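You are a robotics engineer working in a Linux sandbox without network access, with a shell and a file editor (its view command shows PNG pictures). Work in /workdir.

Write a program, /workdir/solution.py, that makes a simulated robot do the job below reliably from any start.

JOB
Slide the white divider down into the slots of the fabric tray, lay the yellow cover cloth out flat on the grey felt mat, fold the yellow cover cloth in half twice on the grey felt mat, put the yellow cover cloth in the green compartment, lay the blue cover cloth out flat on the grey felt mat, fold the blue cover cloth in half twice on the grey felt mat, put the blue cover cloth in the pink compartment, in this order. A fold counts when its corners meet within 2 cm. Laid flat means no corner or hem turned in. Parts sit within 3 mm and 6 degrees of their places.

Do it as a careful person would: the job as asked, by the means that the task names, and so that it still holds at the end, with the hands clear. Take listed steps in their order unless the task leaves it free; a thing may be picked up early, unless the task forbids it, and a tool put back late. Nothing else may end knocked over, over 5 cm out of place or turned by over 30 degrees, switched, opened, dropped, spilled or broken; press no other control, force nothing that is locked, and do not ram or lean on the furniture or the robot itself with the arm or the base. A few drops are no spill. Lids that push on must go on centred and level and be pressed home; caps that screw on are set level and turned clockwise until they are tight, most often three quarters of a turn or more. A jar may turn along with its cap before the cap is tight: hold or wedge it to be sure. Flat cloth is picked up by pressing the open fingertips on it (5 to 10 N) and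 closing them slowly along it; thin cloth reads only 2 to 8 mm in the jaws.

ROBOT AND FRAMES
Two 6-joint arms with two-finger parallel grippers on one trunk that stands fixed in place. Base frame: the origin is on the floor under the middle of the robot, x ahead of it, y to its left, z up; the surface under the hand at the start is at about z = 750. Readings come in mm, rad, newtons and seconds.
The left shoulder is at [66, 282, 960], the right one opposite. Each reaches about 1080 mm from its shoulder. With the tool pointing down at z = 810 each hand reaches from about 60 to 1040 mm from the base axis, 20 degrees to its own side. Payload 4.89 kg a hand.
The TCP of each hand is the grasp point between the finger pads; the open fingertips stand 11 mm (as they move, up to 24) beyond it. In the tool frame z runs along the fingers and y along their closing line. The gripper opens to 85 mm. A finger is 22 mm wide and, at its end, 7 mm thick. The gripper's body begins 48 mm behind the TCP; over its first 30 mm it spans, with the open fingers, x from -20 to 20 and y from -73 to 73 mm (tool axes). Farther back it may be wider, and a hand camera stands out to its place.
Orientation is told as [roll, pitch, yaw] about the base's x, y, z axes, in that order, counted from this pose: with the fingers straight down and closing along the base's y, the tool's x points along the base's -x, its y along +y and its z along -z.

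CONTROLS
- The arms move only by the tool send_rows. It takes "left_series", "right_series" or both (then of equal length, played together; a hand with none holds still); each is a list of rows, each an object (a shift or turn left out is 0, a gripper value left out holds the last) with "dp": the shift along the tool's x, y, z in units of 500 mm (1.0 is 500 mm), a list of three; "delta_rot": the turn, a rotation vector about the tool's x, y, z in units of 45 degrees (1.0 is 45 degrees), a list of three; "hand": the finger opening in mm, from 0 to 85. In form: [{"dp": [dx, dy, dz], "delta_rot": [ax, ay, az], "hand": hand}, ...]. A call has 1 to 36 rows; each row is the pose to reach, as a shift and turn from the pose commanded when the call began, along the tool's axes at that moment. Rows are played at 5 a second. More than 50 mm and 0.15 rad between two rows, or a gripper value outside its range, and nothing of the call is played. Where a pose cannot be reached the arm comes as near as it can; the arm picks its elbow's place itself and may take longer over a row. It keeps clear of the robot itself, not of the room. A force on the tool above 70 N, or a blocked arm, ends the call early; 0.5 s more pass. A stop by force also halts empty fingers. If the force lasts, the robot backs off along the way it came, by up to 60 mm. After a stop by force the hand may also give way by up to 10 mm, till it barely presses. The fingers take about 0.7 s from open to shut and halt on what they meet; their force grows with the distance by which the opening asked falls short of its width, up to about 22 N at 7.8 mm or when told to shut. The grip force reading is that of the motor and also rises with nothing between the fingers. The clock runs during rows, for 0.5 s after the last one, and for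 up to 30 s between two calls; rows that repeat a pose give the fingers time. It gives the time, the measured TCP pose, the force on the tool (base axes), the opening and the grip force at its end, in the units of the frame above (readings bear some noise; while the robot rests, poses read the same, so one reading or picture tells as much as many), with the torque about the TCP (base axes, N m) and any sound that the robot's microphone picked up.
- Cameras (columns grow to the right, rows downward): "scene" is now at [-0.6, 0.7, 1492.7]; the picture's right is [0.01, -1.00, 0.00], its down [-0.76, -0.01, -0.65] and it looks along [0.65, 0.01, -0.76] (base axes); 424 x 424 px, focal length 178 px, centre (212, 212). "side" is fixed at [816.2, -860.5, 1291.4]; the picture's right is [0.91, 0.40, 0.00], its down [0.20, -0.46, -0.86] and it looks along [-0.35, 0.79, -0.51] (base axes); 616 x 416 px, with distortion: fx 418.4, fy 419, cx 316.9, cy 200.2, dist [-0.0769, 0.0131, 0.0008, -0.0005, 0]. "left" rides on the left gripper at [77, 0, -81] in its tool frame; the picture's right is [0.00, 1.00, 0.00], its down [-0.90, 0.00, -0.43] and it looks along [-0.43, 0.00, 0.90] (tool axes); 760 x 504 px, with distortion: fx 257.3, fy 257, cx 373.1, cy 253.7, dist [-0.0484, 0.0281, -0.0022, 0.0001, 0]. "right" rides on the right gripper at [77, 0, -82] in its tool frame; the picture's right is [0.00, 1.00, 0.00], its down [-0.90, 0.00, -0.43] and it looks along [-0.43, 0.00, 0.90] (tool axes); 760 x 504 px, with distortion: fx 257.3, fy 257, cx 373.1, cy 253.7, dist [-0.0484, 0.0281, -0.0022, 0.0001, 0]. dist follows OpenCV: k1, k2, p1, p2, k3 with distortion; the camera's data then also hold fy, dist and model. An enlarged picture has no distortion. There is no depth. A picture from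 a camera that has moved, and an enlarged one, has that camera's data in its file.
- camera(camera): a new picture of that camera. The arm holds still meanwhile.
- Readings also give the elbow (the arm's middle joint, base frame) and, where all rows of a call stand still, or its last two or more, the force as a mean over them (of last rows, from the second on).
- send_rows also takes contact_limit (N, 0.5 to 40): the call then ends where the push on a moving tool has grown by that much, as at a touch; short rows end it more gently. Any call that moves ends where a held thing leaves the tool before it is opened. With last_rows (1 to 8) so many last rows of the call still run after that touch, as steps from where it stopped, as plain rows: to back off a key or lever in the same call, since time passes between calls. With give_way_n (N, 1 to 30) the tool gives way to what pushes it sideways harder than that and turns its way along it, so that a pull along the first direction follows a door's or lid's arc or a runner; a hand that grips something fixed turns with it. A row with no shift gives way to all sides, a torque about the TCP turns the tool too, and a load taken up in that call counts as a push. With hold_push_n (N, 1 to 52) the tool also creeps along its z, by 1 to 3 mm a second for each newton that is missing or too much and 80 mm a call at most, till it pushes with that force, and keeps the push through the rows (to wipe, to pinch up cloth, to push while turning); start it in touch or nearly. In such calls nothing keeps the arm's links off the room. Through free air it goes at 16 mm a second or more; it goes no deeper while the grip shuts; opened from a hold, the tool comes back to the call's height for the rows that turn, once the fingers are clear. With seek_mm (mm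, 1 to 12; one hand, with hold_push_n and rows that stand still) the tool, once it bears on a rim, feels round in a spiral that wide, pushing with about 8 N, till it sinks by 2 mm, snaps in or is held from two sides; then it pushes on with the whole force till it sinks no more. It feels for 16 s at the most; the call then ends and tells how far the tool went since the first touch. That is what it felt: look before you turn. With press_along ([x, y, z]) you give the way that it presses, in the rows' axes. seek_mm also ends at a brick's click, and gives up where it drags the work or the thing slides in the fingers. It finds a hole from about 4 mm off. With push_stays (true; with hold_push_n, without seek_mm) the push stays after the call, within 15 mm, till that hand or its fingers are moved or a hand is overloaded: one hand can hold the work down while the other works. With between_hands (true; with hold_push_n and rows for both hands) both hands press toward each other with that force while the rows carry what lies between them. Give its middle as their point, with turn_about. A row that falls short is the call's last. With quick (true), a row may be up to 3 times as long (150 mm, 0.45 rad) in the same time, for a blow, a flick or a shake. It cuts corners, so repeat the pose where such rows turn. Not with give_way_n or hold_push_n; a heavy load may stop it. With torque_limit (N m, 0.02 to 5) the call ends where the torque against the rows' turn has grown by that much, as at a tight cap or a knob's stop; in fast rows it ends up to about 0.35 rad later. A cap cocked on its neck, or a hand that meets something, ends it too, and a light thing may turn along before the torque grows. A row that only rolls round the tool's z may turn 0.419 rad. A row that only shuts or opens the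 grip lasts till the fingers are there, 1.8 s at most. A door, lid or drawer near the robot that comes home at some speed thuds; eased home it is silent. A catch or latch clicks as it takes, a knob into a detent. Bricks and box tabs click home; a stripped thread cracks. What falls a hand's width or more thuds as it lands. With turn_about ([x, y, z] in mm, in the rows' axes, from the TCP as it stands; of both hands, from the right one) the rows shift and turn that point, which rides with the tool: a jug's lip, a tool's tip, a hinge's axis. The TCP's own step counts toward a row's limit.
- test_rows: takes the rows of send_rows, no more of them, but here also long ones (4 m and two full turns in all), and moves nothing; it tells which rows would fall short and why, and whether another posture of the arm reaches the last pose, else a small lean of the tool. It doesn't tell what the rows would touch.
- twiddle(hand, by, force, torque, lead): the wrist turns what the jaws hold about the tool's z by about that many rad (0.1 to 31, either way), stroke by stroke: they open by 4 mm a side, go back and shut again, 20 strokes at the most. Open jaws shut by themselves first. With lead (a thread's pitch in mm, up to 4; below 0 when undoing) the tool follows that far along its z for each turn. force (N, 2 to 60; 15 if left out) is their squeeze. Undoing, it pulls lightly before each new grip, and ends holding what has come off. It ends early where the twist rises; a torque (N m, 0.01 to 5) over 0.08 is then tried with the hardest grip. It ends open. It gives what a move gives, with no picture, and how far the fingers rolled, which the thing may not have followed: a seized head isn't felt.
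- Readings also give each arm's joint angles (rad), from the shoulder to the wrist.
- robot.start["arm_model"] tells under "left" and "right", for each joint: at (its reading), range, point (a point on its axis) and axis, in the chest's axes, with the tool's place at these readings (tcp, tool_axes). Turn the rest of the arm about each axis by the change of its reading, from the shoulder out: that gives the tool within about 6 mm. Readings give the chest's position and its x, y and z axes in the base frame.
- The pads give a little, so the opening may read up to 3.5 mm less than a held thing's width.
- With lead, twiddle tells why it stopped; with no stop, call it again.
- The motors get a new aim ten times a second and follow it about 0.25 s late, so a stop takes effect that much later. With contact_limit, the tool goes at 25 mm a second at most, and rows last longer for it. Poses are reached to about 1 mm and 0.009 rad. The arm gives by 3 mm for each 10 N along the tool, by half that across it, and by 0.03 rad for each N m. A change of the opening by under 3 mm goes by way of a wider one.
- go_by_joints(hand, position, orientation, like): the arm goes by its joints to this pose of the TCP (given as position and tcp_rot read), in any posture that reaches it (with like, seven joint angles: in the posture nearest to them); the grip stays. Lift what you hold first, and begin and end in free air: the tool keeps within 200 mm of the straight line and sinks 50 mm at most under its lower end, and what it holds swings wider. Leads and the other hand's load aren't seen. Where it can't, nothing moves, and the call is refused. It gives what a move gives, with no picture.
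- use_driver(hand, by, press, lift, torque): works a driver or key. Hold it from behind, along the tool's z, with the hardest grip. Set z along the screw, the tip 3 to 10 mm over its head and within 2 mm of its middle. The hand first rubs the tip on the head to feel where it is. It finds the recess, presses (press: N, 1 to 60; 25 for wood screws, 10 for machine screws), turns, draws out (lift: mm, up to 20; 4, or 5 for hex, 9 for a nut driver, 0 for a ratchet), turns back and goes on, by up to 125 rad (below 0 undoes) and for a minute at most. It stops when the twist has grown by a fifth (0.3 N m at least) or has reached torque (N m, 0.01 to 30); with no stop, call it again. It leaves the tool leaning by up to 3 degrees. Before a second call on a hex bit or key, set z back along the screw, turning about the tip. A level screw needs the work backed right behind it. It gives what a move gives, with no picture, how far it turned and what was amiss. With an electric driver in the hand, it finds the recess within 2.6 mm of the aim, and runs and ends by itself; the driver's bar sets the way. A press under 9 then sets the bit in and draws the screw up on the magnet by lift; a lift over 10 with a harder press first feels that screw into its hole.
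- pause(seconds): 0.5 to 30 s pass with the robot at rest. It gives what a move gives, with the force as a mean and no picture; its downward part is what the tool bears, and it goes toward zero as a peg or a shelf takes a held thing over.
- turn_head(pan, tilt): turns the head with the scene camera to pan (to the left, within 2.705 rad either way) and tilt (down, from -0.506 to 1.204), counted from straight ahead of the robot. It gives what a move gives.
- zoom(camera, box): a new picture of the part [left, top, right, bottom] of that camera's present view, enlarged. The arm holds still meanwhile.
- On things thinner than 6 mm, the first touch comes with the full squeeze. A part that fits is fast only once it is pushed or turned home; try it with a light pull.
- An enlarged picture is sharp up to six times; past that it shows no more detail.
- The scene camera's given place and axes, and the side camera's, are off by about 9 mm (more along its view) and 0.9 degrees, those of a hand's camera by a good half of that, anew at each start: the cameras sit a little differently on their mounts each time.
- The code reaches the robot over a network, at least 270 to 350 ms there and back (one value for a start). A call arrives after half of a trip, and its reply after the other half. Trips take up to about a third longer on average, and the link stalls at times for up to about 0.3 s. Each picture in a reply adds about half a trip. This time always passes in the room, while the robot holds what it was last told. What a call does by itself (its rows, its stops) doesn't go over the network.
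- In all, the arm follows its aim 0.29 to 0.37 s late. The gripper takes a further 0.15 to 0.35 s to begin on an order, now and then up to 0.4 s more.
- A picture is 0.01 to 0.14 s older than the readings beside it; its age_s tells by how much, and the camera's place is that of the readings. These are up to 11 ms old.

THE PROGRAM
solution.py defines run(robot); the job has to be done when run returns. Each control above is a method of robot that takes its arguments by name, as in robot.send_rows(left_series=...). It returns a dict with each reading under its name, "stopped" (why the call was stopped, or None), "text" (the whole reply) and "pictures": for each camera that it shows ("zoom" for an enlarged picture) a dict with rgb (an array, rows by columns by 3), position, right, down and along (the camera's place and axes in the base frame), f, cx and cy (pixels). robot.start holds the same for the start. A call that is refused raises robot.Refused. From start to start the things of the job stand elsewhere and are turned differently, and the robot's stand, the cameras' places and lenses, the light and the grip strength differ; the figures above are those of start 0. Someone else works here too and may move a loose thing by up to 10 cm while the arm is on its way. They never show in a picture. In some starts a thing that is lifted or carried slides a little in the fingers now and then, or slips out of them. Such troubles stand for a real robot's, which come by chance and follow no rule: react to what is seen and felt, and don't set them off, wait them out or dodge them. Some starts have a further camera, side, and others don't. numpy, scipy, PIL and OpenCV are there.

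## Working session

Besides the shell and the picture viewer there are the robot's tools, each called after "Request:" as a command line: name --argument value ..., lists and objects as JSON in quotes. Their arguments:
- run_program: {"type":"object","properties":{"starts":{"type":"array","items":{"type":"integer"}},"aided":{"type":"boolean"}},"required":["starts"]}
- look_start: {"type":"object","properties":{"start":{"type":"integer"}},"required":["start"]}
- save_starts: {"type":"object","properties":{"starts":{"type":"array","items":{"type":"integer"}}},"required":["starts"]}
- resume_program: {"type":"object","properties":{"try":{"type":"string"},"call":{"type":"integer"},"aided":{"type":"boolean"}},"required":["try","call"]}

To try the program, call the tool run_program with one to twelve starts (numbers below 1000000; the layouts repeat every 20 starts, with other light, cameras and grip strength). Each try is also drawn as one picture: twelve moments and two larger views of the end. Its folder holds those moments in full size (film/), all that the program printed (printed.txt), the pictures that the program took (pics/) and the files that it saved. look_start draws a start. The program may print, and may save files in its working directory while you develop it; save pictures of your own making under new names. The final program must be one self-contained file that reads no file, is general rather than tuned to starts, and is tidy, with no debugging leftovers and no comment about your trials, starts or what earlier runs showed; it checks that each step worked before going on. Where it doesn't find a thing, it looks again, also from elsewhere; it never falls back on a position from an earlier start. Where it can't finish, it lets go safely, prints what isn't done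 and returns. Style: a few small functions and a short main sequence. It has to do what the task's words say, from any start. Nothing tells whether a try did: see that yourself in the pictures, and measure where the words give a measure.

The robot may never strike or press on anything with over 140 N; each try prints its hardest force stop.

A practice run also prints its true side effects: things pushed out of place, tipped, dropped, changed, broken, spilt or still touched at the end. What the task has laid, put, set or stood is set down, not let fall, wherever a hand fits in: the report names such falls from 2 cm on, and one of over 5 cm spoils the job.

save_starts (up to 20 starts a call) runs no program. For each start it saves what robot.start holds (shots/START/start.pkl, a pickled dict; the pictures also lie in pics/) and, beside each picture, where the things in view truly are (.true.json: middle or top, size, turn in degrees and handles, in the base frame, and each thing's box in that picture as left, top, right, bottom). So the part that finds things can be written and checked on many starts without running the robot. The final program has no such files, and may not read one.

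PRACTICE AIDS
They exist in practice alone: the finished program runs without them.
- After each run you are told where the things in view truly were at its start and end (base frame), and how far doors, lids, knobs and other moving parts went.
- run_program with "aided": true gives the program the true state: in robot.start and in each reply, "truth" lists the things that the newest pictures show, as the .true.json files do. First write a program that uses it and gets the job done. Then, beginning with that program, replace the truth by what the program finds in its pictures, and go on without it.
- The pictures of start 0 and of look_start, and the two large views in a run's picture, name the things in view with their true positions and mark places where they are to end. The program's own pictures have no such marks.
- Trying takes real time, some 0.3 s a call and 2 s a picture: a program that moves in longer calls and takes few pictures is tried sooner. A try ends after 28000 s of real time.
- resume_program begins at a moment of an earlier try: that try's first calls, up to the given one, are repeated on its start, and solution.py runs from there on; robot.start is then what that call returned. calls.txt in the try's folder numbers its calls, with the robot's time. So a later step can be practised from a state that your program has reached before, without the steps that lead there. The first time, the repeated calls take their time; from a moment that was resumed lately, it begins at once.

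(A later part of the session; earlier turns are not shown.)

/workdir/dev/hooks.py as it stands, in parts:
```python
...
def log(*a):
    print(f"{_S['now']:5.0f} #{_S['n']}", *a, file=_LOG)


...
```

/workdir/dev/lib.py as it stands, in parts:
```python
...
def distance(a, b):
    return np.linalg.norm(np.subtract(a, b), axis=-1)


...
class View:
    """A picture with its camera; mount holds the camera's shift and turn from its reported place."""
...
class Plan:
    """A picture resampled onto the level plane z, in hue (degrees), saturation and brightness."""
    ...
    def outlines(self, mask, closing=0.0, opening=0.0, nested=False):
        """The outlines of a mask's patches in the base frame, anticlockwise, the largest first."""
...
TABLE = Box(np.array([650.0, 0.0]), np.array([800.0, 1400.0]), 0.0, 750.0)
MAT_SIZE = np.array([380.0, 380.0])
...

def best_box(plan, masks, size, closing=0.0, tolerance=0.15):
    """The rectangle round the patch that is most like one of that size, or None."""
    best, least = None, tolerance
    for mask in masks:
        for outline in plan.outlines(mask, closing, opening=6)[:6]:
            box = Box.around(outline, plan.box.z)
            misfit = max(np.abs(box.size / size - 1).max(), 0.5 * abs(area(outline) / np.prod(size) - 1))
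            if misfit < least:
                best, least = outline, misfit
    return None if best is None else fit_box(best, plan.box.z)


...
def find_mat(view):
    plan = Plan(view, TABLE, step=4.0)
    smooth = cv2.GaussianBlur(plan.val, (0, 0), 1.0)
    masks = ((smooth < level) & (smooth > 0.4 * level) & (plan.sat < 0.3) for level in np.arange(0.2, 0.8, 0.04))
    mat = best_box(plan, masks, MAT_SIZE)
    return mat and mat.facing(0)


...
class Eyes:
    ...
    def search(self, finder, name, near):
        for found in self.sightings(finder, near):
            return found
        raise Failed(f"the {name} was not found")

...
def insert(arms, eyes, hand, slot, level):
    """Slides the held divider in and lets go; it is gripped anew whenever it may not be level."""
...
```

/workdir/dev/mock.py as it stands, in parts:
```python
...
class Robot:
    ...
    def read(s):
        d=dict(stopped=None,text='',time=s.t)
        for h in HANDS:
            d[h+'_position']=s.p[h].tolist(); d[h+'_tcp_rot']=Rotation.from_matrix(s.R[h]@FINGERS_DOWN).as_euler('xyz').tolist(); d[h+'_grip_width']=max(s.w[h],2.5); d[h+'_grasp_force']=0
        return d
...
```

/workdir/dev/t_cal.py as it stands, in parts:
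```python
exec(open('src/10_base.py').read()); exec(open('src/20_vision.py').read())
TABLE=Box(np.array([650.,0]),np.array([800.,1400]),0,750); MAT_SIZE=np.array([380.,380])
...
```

```bash
cd /workdir; cat > dev/spreads.py <<'E'
import re,glob,sys
rows=[]
for f in sorted(glob.glob('runs/*_start*/log.txt')):
    n=int(f.split('/')[1].split('_')[0])
    if n<100: continue
    prev=None;pair=None;st=None;pin=None
    for l in open(f):
        if 'SEEN' in l:
            m=re.search(r'after (\w+) A=([\d.]+)(.*?)\|(.*)',l)
            if not m: continue
            cur=(m.group(1),float(m.group(2)),m.group(3).strip(),m.group(4).strip())
            if cur[0]=='spread' and prev and pair and (prev[1]>0.78):
                rows.append((pair[1],abs(pair[0])>45,f.split('/')[1],prev[0],prev[1],re.sub(r'.*err','',prev[3])[:30],pair[0],st,cur[1],cur[2],re.sub(r'.*err','',cur[3])[:30]))
            prev=cur;pair=None
        m=re.search(r'PAIR.*turn (-?\d+) (\w+)',l)
        if m: pair=(int(m.group(1)),m.group(2))
        m=re.search(r'STRETCH (\d+)',l)
        if m: st=m.group(1)
for r in sorted(rows): print(r[0],*r[2:])
E
python3 dev/spreads.py; ls runs/125_start36/pics | awk -F_ '$1>=186 && $1<=203' | grep png | tr '\n' ' '; python3 - <<'E'
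import cv2,numpy as np
a=[cv2.imread('runs/125_start48/pics/'+n) for n in ('000_scene.png','002_right.png','007_left.png')]
a=[cv2.resize(i,(int(i.shape[1]*500/i.shape[0]),500)) for i in a]
cv2.imwrite('dev/m.png',np.hstack(a))
E
```

```text
keep 118_start31 start 0.96 [1,26,1,2] z[1,1,1,1] 3 253 0.96 sh[1,7,2,4] [269,277,274,271] [2,6,1,3] z[4,1,1,1]
keep 119_start28 iron 0.92 [28,2,1,25] z[2,1,4,1] 97 265 0.97 sh[1,0,7,4] [269,270,279,278] [1,1,12,3] z[3,2,12,1]
keep 119_start41 spread 0.8 open 0.79 top 780 90 247 0.89 sh[1,1,6,4] [251,240,263,281] [16,9,7,5] z[16,1,7,5]
keep 119_start43 spread 0.82 [4,30,46,48] z[4,20,21,18] -83 219 0.86 sh[3,19,0,13] [248,272,245,271] [2,28,22,26] z[15,20,16,25]
keep 125_start33 iron 1.01 [20,2,1,3] z[9,1,1,6] 91 261 0.9 sh[4,5,6,12] [281,281,243,246] [2,6,12,20] z[1,1,35,9]
keep 125_start40 spread 0.8 [3,3,69,13] z[3,1,1,9] -91 253 0.95 sh[2,1,4,3] [263,254,275,282] [7,0,6,2] z[1,1,1,2]
keep 125_start42 spread 0.79 open 0.8 top 777 90 242 0.93 sh[4,0,13,3] [270,247,269,278] [5,12,18,2] z[2,2,19,1]
keep 125_start45 spread 0.82 [17,2,48,39] z[23,1,1,38] -94 255 0.93 sh[3,5,6,7] [266,243,274,280] [16,5,10,7] z[26,1,9,1]
keep 125_start46 spread 0.79 open 0.79 top 782 -95 261 0.97 sh[1,1,3,4] [269,265,275,276] [8,1,2,5] z[2,8,1,4]
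keep 125_start49 spread 0.82 [23,4,13,50] z[30,10,12,7] 98 249 0.99 sh[12,1,3,2] [274,271,279,282] [26,3,7,5] z[13,8,15,6]
over 119_start38 spread 0.83 [38,15,1,5] z[16,23,4,1] -12 264 0.98 sh[2,4,1,4] [270,276,279,277] [2,2,1,11] z[2,1,3,15]
over 125_start33 spread 0.83 [11,2,17,39] z[1,2,4,42] 9 253 0.98 sh[2,1,3,1] [263,268,278,277] [7,0,3,3] z[18,6,1,8]
over 125_start47 iron 0.89 [1,1,33,24] z[5,1,18,4] 1 260 0.86 sh[2,2,3,3] [233,256,250,282] [29,19,2,2] z[19,19,1,1]
over 125_start47 iron 0.89 [1,2,28,24] z[1,1,11,6] 1 256 0.88 sh[7,3,2,3] [243,266,249,280] [36,18,2,1] z[29,23,1,1]
over 125_start47 iron 0.89 [46,21,0,1] z[11,22,1,1] -2 260 0.86 sh[12,0,2,3] [252,263,242,279] [42,27,3,2] z[18,17,7,1]
over 125_start47 iron 0.9 [1,2,24,26] z[1,1,7,3] 3 259 0.88 sh[3,1,3,3] [248,266,244,280] [33,26,3,2] z[14,9,1,1]
over 125_start47 iron 0.9 [25,14,1,0] z[9,19,1,1] 0 259 0.87 sh[6,0,3,3] [251,267,240,280] [36,28,3,2] z[18,12,7,1]
over 125_start49 iron 1.0 [24,1,5,3] z[10,5,13,4] 1 267 0.88 sh[11,0,1,6] [243,279,250,269] [14,1,24,36] z[1,4,13,27]
over 125_start50 iron 0.89 [2,2,21,26] z[10,5,21,4] 1 262 0.87 sh[11,3,3,6] [244,259,247,280] [46,15,2,9] z[18,37,1,15]
over 125_start50 iron 0.89 [2,2,26,31] z[5,4,20,39] 3 261 0.86 sh[3,5,1,7] [238,262,244,277] [27,25,0,9] z[30,25,3,14]
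over 125_start50 iron 0.89 [25,26,1,5] z[40,20,2,9] 0 262 0.87 sh[5,2,1,6] [243,277,252,267] [4,2,11,22] z[1,6,23,41]
over 125_start50 iron 0.89 [46,19,1,3] z[25,31,1,8] -1 261 0.88 sh[4,1,3,2] [243,277,251,268] [5,2,27,20] z[9,5,21,42]
over 125_start50 spread 0.83 [1,10,51,26] z[1,11,32,30] -1 263 0.86 sh[4,1,2,2] [244,276,252,257] [5,2,19,25] z[7,5,22,16]
over 125_start51 iron 0.89 [3,2,14,47] z[4,7,21,6] 2 271 0.99 sh[1,1,3,1] [273,277,278,277] [2,2,11,2] z[8,1,16,5]
over 125_start52 spread 0.83 [4,4,22,34] z[1,1,12,28] 2 254 0.94 sh[2,2,2,4] [255,257,276,281] [15,4,1,9] z[19,1,1,17]
over 119_start30 iron 0.99 [8,4,1,3] z[7,1,1,1] 90 255 0.99 sh[0,7,0,1] [275,271,272,277] [6,18,2,2] z[15,21,3,3]
over 119_start39 spread 0.86 [5,3,16,47] z[6,8,1,6] 94 266 0.97 sh[3,2,4,2] [269,266,278,278] [8,3,5,7] z[16,5,8,16]
over 125_start33 spread 0.98 [7,0,3,3] z[18,6,1,8] -91 261 0.99 sh[7,1,5,2] [273,275,277,276] [18,0,5,2] z[20,1,1,8]
over 125_start49 iron 0.88 [4,4,36,12] z[6,1,1,2] 91 249 0.82 sh[4,2,2,13] [232,252,258,257] [23,4,13,50] z[30,10,12,7]
186_zoom.png 203_zoom.png 
```

View /workdir/dev/m.png

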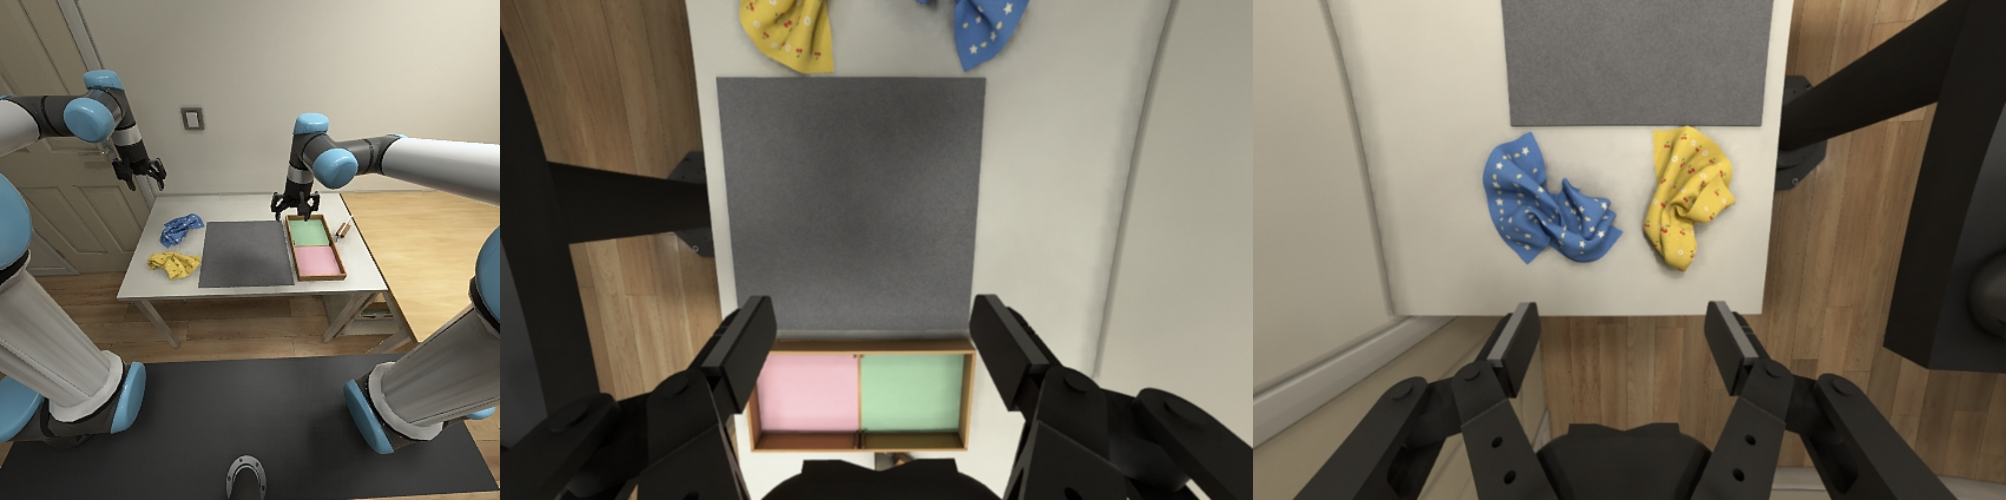

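```bash
cd /workdir; mkdir -p old/ctx_d && cp src/*.py old/ctx_d/; cat > dev/t_mat.py <<'E'
import sys, glob, json, cv2, numpy as np
sys.path.insert(0,'dev'); from lib import *
def load(p):
    d=json.load(open(p[:-4]+'.json')); d['rgb']=cv2.imread(p)[...,::-1].copy(); return d
files=sorted(glob.glob('runs/125_start48/pics/0*_scene.png')+glob.glob('runs/125_start48/pics/00[25]_right.png')+glob.glob('runs/125_start48/pics/01[3-9]_*.png'))
if len(sys.argv)>1: files+=sorted(glob.glob('runs/1[12]*_start*/pics/000_scene.png')+glob.glob('shots/*/pics/*scene.png'))
bad=0
for f in files:
    m=find_mat(View(load(f)))
    if m is None or distance(m.centre,[625,-15])>35 or 'start48' in f: print(f, m and (m.centre.round(),m.size.round(),round(m.yaw)))
print(len(files))
p=Plan(View(load('runs/125_start48/pics/000_scene.png')),TABLE,4.0)
cv2.imwrite('dev/m.png',cv2.resize(np.vstack([p.rgb[...,::-1],np.dstack([p.val*255]*3)]),None,fx=2,fy=2))
print(np.percentile(p.val[60:130,130:210],[2,50,98]))
E
cat src/*.py > dev/lib.py; python3 dev/t_mat.py
```

```text
runs/125_start48/pics/000_scene.png None
runs/125_start48/pics/002_right.png None
runs/125_start48/pics/005_right.png None
runs/125_start48/pics/013_left.png None
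runs/125_start48/pics/015_right.png None
runs/125_start48/pics/018_right.png None
6
[0.2890314  0.37919156 0.44609404]
[ WARN:0@0.986] global loadsave.cpp:1063 imwrite_ Unsupported depth image for selected encoder is fallbacked to CV_8U.
```

View /workdir/dev/m.png

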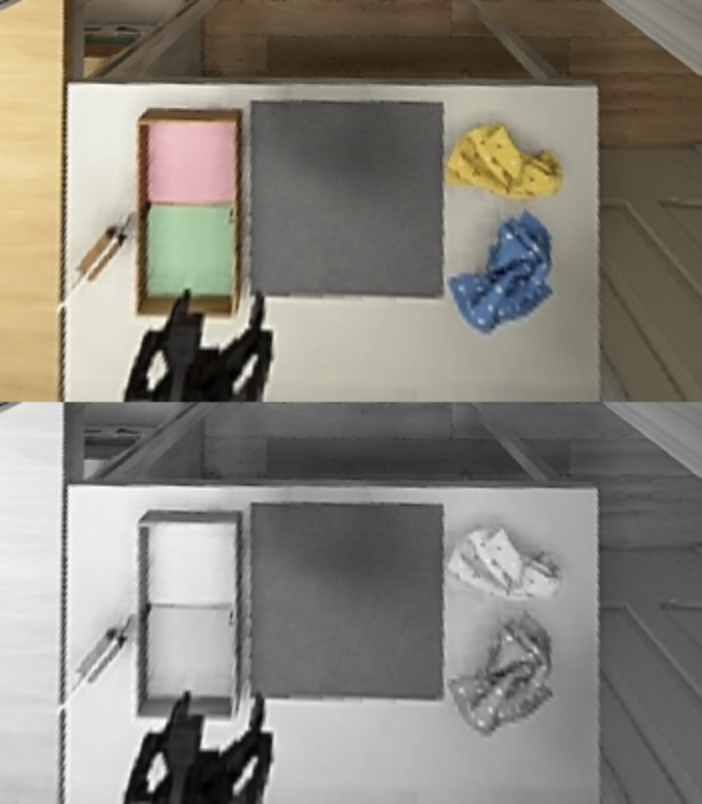

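```bash
cd /workdir; cat dev/hooks.py
```

```text
# ======================= development only =======================
import os, time, pickle, json, functools
_T0 = time.time()
_LOG = open("log.txt", "w", buffering=1)
_S = dict(now=0, n=0, reply=None, view=None, pic=0, step="")


def log(*a):
    print(f"{_S['now']:5.0f} #{_S['n']}", *a, file=_LOG)


def start_no():
    return int(os.getcwd().rsplit("start", 1)[1].split("_")[0])


def run_no():
    return int(os.path.basename(os.getcwd()).split("_")[0])


def truth(name):
    for t in (_S["reply"] or {}).get("truth") or []:
        if t["name"].startswith(name):
            return t


class Logged:
    """Robot wrapper that logs every stop and refusal."""
    def __init__(self, robot):
        self._r = robot; self.start = robot.start; self.Refused = robot.Refused
    def __getattr__(self, name):
        f = getattr(self._r, name)
        def call(**kw):
            _S["n"] += 1
            r = f(**kw)
            _S["now"] = r.get("time", _S["now"])
            if name in ("zoom", "camera"):
                _S["reply"] = r
            if name == "test_rows":
                _S["test"] = r["text"]
            else:
                extra = [l for l in r["text"].split("\n") if not l.startswith(("time", "left_", "right_", "chest", "head", "left joints", "right joints"))]
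                if r.get("stopped") or (extra and name not in ("camera", "zoom")):
                    txt = ' | '.join(extra)
                    if "as much as was asked" not in txt and (r.get("stopped") or not txt.startswith("stops so far") or "|" in txt):
                        log(f"!! {txt[:120]} w={r['left_grip_width']},{r['right_grip_width']}")
            return r
        return call


def guarded(fn):
    def run(robot):
        import traceback
        try:
            fn(Logged(robot))
            log("END")
        except Exception:
            log("EXC", traceback.format_exc())
    return run


def picture(view, region, tag, marks=(), tc=None, size=460):
    plan = Plan(view, region, region.size[0] / size)
    im = np.ascontiguousarray(np.clip(plan.rgb, 0, 255).astype(np.uint8)[:size, :size, ::-1])
    def px(p):
        q = (region.local(p) + region.size / 2) / plan.step
        return int(round(q[1])), int(round(q[0]))
    for c in marks:
        cv2.line(im, px(c.tip), px(c.tip + 16 * c.inward), (255, 255, 0), 1)
        cv2.putText(im, f"{trueness(c):.1f}", px(c.tip - 14 * c.inward + [3, -10]), 0, 0.45, (255, 255, 0), 1)
    for i, p in enumerate([] if tc is None else tc):
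        cv2.circle(im, px(p[:2]), 4, (255, 0, 255), 1)
    _S["pic"] += 1
    cv2.putText(im, f"{start_no()}.{_S['pic']} {tag}", (4, 20), 0, 0.7, (0, 0, 255), 2)
    cv2.imwrite(f"v{_S['pic']:02d}.jpg", im, [cv2.IMWRITE_JPEG_QUALITY, 93])


def wrapped(name, after=None, before=None, owner=None):
    fn = getattr(owner, name) if owner else globals()[name]
    @functools.wraps(fn)
    def w(*a, **k):
        if before: before(*a, **k)
        r = fn(*a, **k)
        if after: after(r, *a, **k)
        return r
    setattr(owner, name, w) if owner else globals().__setitem__(name, w)


def rnd(x, n=0):
    return str(np.round(x, n).astype(int if n == 0 else float).tolist()).replace(" ", "")


def _seen(o, eyes, colour, near=None, z=None):
    t = truth(colour); tc = None if t is None else np.array(t["own_corners"])
    box = fit_box(o, 0); A = area(o) / CLOTH_SIDE ** 2; step = _S["step"]
    msg = f"SEEN v{_S['pic'] + 1} {colour} after {step} A={A:.2f}"
    if A > 0.8:
        q = quad_of(o); msg += f" sh{rnd(distance(q[:, None], o).min(1))} {rnd(distance(q, np.roll(q, 1, 0)))}"
    elif step in ("fold1", "fold2", "stow"):
        msg += f" box{rnd(box.size)} around{rnd(Box.around(o, 0).size)} short{rnd(shortfalls(o, box.corners))} dent{box.outside(o).min():.0f}"
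    if t:
        D = distance(tc[:, None], tc)
        msg += f" | open {t['lies_open']} top {t['top_z']:.0f}"
        if step == "fold1":
            loc = np.c_[box.facing(0).local(tc[:, :2]), tc[:, 2] - 754]
            msg += f" GAPS {rnd(np.sort(np.diag(np.roll(D, 1, 1)))[:2])} {rnd(loc[np.argsort(loc[:, 0])])}"
        elif step in ("fold2", "stow"): msg += f" SPREAD {D.max():.0f} flat{distance(tc[:, None, :2], tc[:, :2]).max():.0f} {rnd(tc - [*tc[:, :2].mean(0), 750])}"
        elif A > 0.8:
            q = quad_of(o); order = distance(q[:, None], tc[:, :2]).argmin(1)
            msg += f" err{rnd(distance(q, tc[order, :2]))} z{rnd(tc[order, 2] - 754)}"
    log(msg)
    small = step in ("fold2", "stow") and A < 0.35
    region = square(o.mean(0), 240, 756) if small else square(eyes.mat.centre if eyes.mat.outside(o.mean(0)) < 0 else o.mean(0), 460, 756)
    picture(_S["view"], region, f"{step} {A:.2f}", [] if step in ("fold1", "fold2", "stow") else corners_of(o), tc)
    with open(f"v{_S['pic']:02d}.pkl", "wb") as f:
        pickle.dump(dict(o=o, tc=tc, step=step, colour=colour), f)


def _step(tag):
    return lambda *a, **k: _S.update(step=tag)


def tried(name, tag=None):
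    fn = globals()[name]
    @functools.wraps(fn)
    def w(*a, **k):
        if tag: _S["step"] = tag
        if _S["now"] > LIMIT: raise Failed("dev time limit")
        try:
            r = fn(*a, **k)
        except Mishap as e:
            log("MISHAP", name, str(e)[:70], "w", a[0].opening("left"), a[0].opening("right"))
            if tag in ("fold1", "fold2", "stow"): log("RESULT", tag, False)
            raise
        if tag in ("fold1", "fold2", "stow"): log("RESULT", tag, True)
        return r
    globals()[name] = w


def _pinched(ok, arms, poses, *a, **k):
    log("PINCH", _S["step"], *[f"{h[0]}{rnd(p.pos[:2])}y{p.angles[2]:.0f}o{p.grip:.0f} w{arms.opening(h)} g{arms.readings[h + '_grasp_force']:.0f}" for h, p in poses.items()])


LIMIT = 1e9
wrapped("zoom", lambda v, *a, **k: _S.update(view=v), owner=Eyes)
wrapped("find_cloth", _seen)
wrapped("pinch", _pinched)
wrapped("stretch", lambda g, arms: log(f"STRETCH {g:.0f} w", arms.opening("left"), arms.opening("right")))
for _n, _t in (("draw", "draw"), ("smooth", "iron"), ("spread", "spread"), ("fold_once", "fold1"), ("fold_again", "fold2"), ("stow", "stow")):
    tried(_n, _t)
tried("take_corners"); tried("clamp"); tried("straddle"); tried("hand_over"); tried("insert"); tried("take_from_stand")
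wrapped("lay_flat", before=_step("start"), after=lambda *a, **k: log("FLAT"))
wrapped("find_tray", lambda t, eyes, *a: log("TRAY", rnd(t.centre, 1), round(t.yaw, 2), "mat", rnd(eyes.mat.centre, 1), round(eyes.mat.z, 1), "true", (truth("fabric") or {}).get("centre")))
wrapped("find_stand", lambda s, *a: log("STAND", rnd(s.centre, 1), round(s.yaw, 1), rnd(s.size, 1), "true", [(truth("white") or {}).get(k) for k in ("centre", "yaw")]))
wrapped("held_offset", lambda o, arms, *a: log("OFFSET", rnd(o, 1), "w", arms.opening("right")))
wrapped("slide_in", lambda r, arms, hand, slot, aside: log("SLID", r, rnd(arms.pose(hand).pos - slot.pos, 1), arms.readings[hand + "_contact_force"]))
wrapped("divider_is_home", lambda r, *a: log("HOME", r))
wrapped("give_up", before=lambda *a: log("GIVEUP", __import__("traceback").format_exc()[-400:].replace("\n", " | ")))


def keep(view, tag):
    im = np.ascontiguousarray(view.rgb[..., ::-1]); h, w = im.shape[:2]; m = min(h, w)
    im = cv2.resize(im[(h - m) // 2:(h + m) // 2, (w - m) // 2:(w + m) // 2], (460, 460))
    _S["pic"] += 1
    cv2.putText(im, f"{start_no()}.{_S['pic']} {tag}", (4, 20), 0, 0.7, (0, 0, 255), 2)
    cv2.imwrite(f"v{_S['pic']:02d}.jpg", im)



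def _divider(d, eyes, near):
    t = truth("white") or {}
    log("DIVIDER", rnd(d.centre, 1), round(d.yaw, 1), rnd(d.size, 1), "true", {k: t.get(k) for k in ("centre", "yaw", "size")})
    keep(_S["view"], "divider")


def _stowed(o, eyes, colour, floor):
    if o is None:
        return log("STOWED none")
    _S["step"] = "stow"; _seen(o, eyes, colour)
    log("STOWED out", round(floor.outside(o).max()), "centre", rnd(floor.facing(0).local(o.mean(0))))


def _plan(r, arms, eyes, tray, left, right, size):
    if r is None and abs(wrap(90 - bearing(left.tip - right.tip))) < 105:
        log("NOPLAN", rnd(left.tip), rnd(right.tip), _S.pop("test", "hands/walls")[:160].replace("\n", "|"))
    elif r:
        log("PAIR", rnd(left.tip), rnd(right.tip), "turn", round(wrap(90 - bearing(left.tip - right.tip))), "over" if across(left.tip - right.tip) @ (_S["mid"] - left.tip) < 0 else "keep")
    _S.pop("test", None)


wrapped("find_divider", _divider)
wrapped("stowed_outline", _stowed)
wrapped("plan_spread", _plan)
wrapped("straddle", lambda r, arms, hand, d, along: log("STRADDLE", hand, along, "w", arms.opening(hand)))
wrapped("hand_over", lambda r, arms, hand, d: log("HANDED w", arms.opening(hand)))
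wrapped("put_on_mat", lambda r, arms, mat, hand: log("ONMAT z", round(arms.pose(hand).pos[2], 1), "w", arms.opening(hand)))
wrapped("clamp", lambda r, arms, places, yaw: log("CLAMP w", arms.opening("left"), arms.opening("right"), "yaw", round(yaw, 1)))
wrapped("find_cloth", lambda o, *a, **k: _S.update(mid=o.mean(0)), before=lambda eyes, colour, *a: _S.update(colour=colour))
wrapped("corner_below", lambda c, eyes, colour, near, way: log("BELOW", rnd(c - near)))
wrapped("fold_again", before=lambda arms, eyes, colour, o: log("OVERHANG", round(eyes.brink - fit_box(o, 0).facing(0).point([-fit_box(o, 0).facing(0).size[0] / 2, 0])[0])))
```

```bash
cd /workdir; grep -n "best_box" src/*.py; python3 - <<'E'
import re
p='src/20_vision.py'; s=open(p).read()
s=s.replace('def best_box(plan, masks, size, closing=0.0, tolerance=0.15):','def best_box(plan, masks, size, closing=0.0, opening=6.0, tolerance=0.15):')
s=s.replace('plan.outlines(mask, closing, opening=6)[:6]','plan.outlines(mask, closing, opening)[:6]')
s=s.replace('''for level in np.arange(0.2, 0.8, 0.04))
    mat = best_box(plan, masks, MAT_SIZE)''','''for level in np.arange(0.2, 0.8, 0.02))
    mat = best_box(plan, masks, MAT_SIZE, opening=70)''')
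open(p,'w').write(s)
E
grep -n "best_box" src/*.py; cat src/*.py > dev/lib.py; time python3 dev/t_mat.py all
```

```text
src/20_vision.py:82:def best_box(plan, masks, size, closing=0.0, tolerance=0.15):
src/20_vision.py:122:    mat = best_box(plan, masks, MAT_SIZE)
src/30_divider.py:30:              if (floor := best_box(plan, [plan.mask(colour)], FLOOR_SIZE, 5, tolerance))}
src/30_divider.py:52:    stand = best_box(plan, [wood], STAND_SIZE - [0, 8], 13, tolerance=0.7)
src/20_vision.py:82:def best_box(plan, masks, size, closing=0.0, opening=6.0, tolerance=0.15):
src/20_vision.py:122:    mat = best_box(plan, masks, MAT_SIZE, opening=70)
src/30_divider.py:30:              if (floor := best_box(plan, [plan.mask(colour)], FLOOR_SIZE, 5, tolerance))}
src/30_divider.py:52:    stand = best_box(plan, [wood], STAND_SIZE - [0, 8], 13, tolerance=0.7)
runs/125_start48/pics/000_scene.png (array([643.,  -9.]), array([384., 380.]), -1)
runs/125_start48/pics/002_right.png (array([622., -17.]), array([376., 402.]), 0)
runs/125_start48/pics/005_right.png None
runs/125_start48/pics/013_left.png None
runs/125_start48/pics/015_right.png (array([622., -16.]), array([376., 399.]), 0)
runs/125_start48/pics/018_right.png None
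runs/125_start48/pics/000_scene.png (array([643.,  -9.]), array([384., 380.]), -1)
50
[0.2890314  0.37919156 0.44609404][ WARN:0@3.421] global loadsave.cpp:1063 imwrite_ Unsupported depth image for selected encoder is fallbacked to CV_8U.

real	0m3.621s
user	0m3.573s
sys	0m0.162s
```

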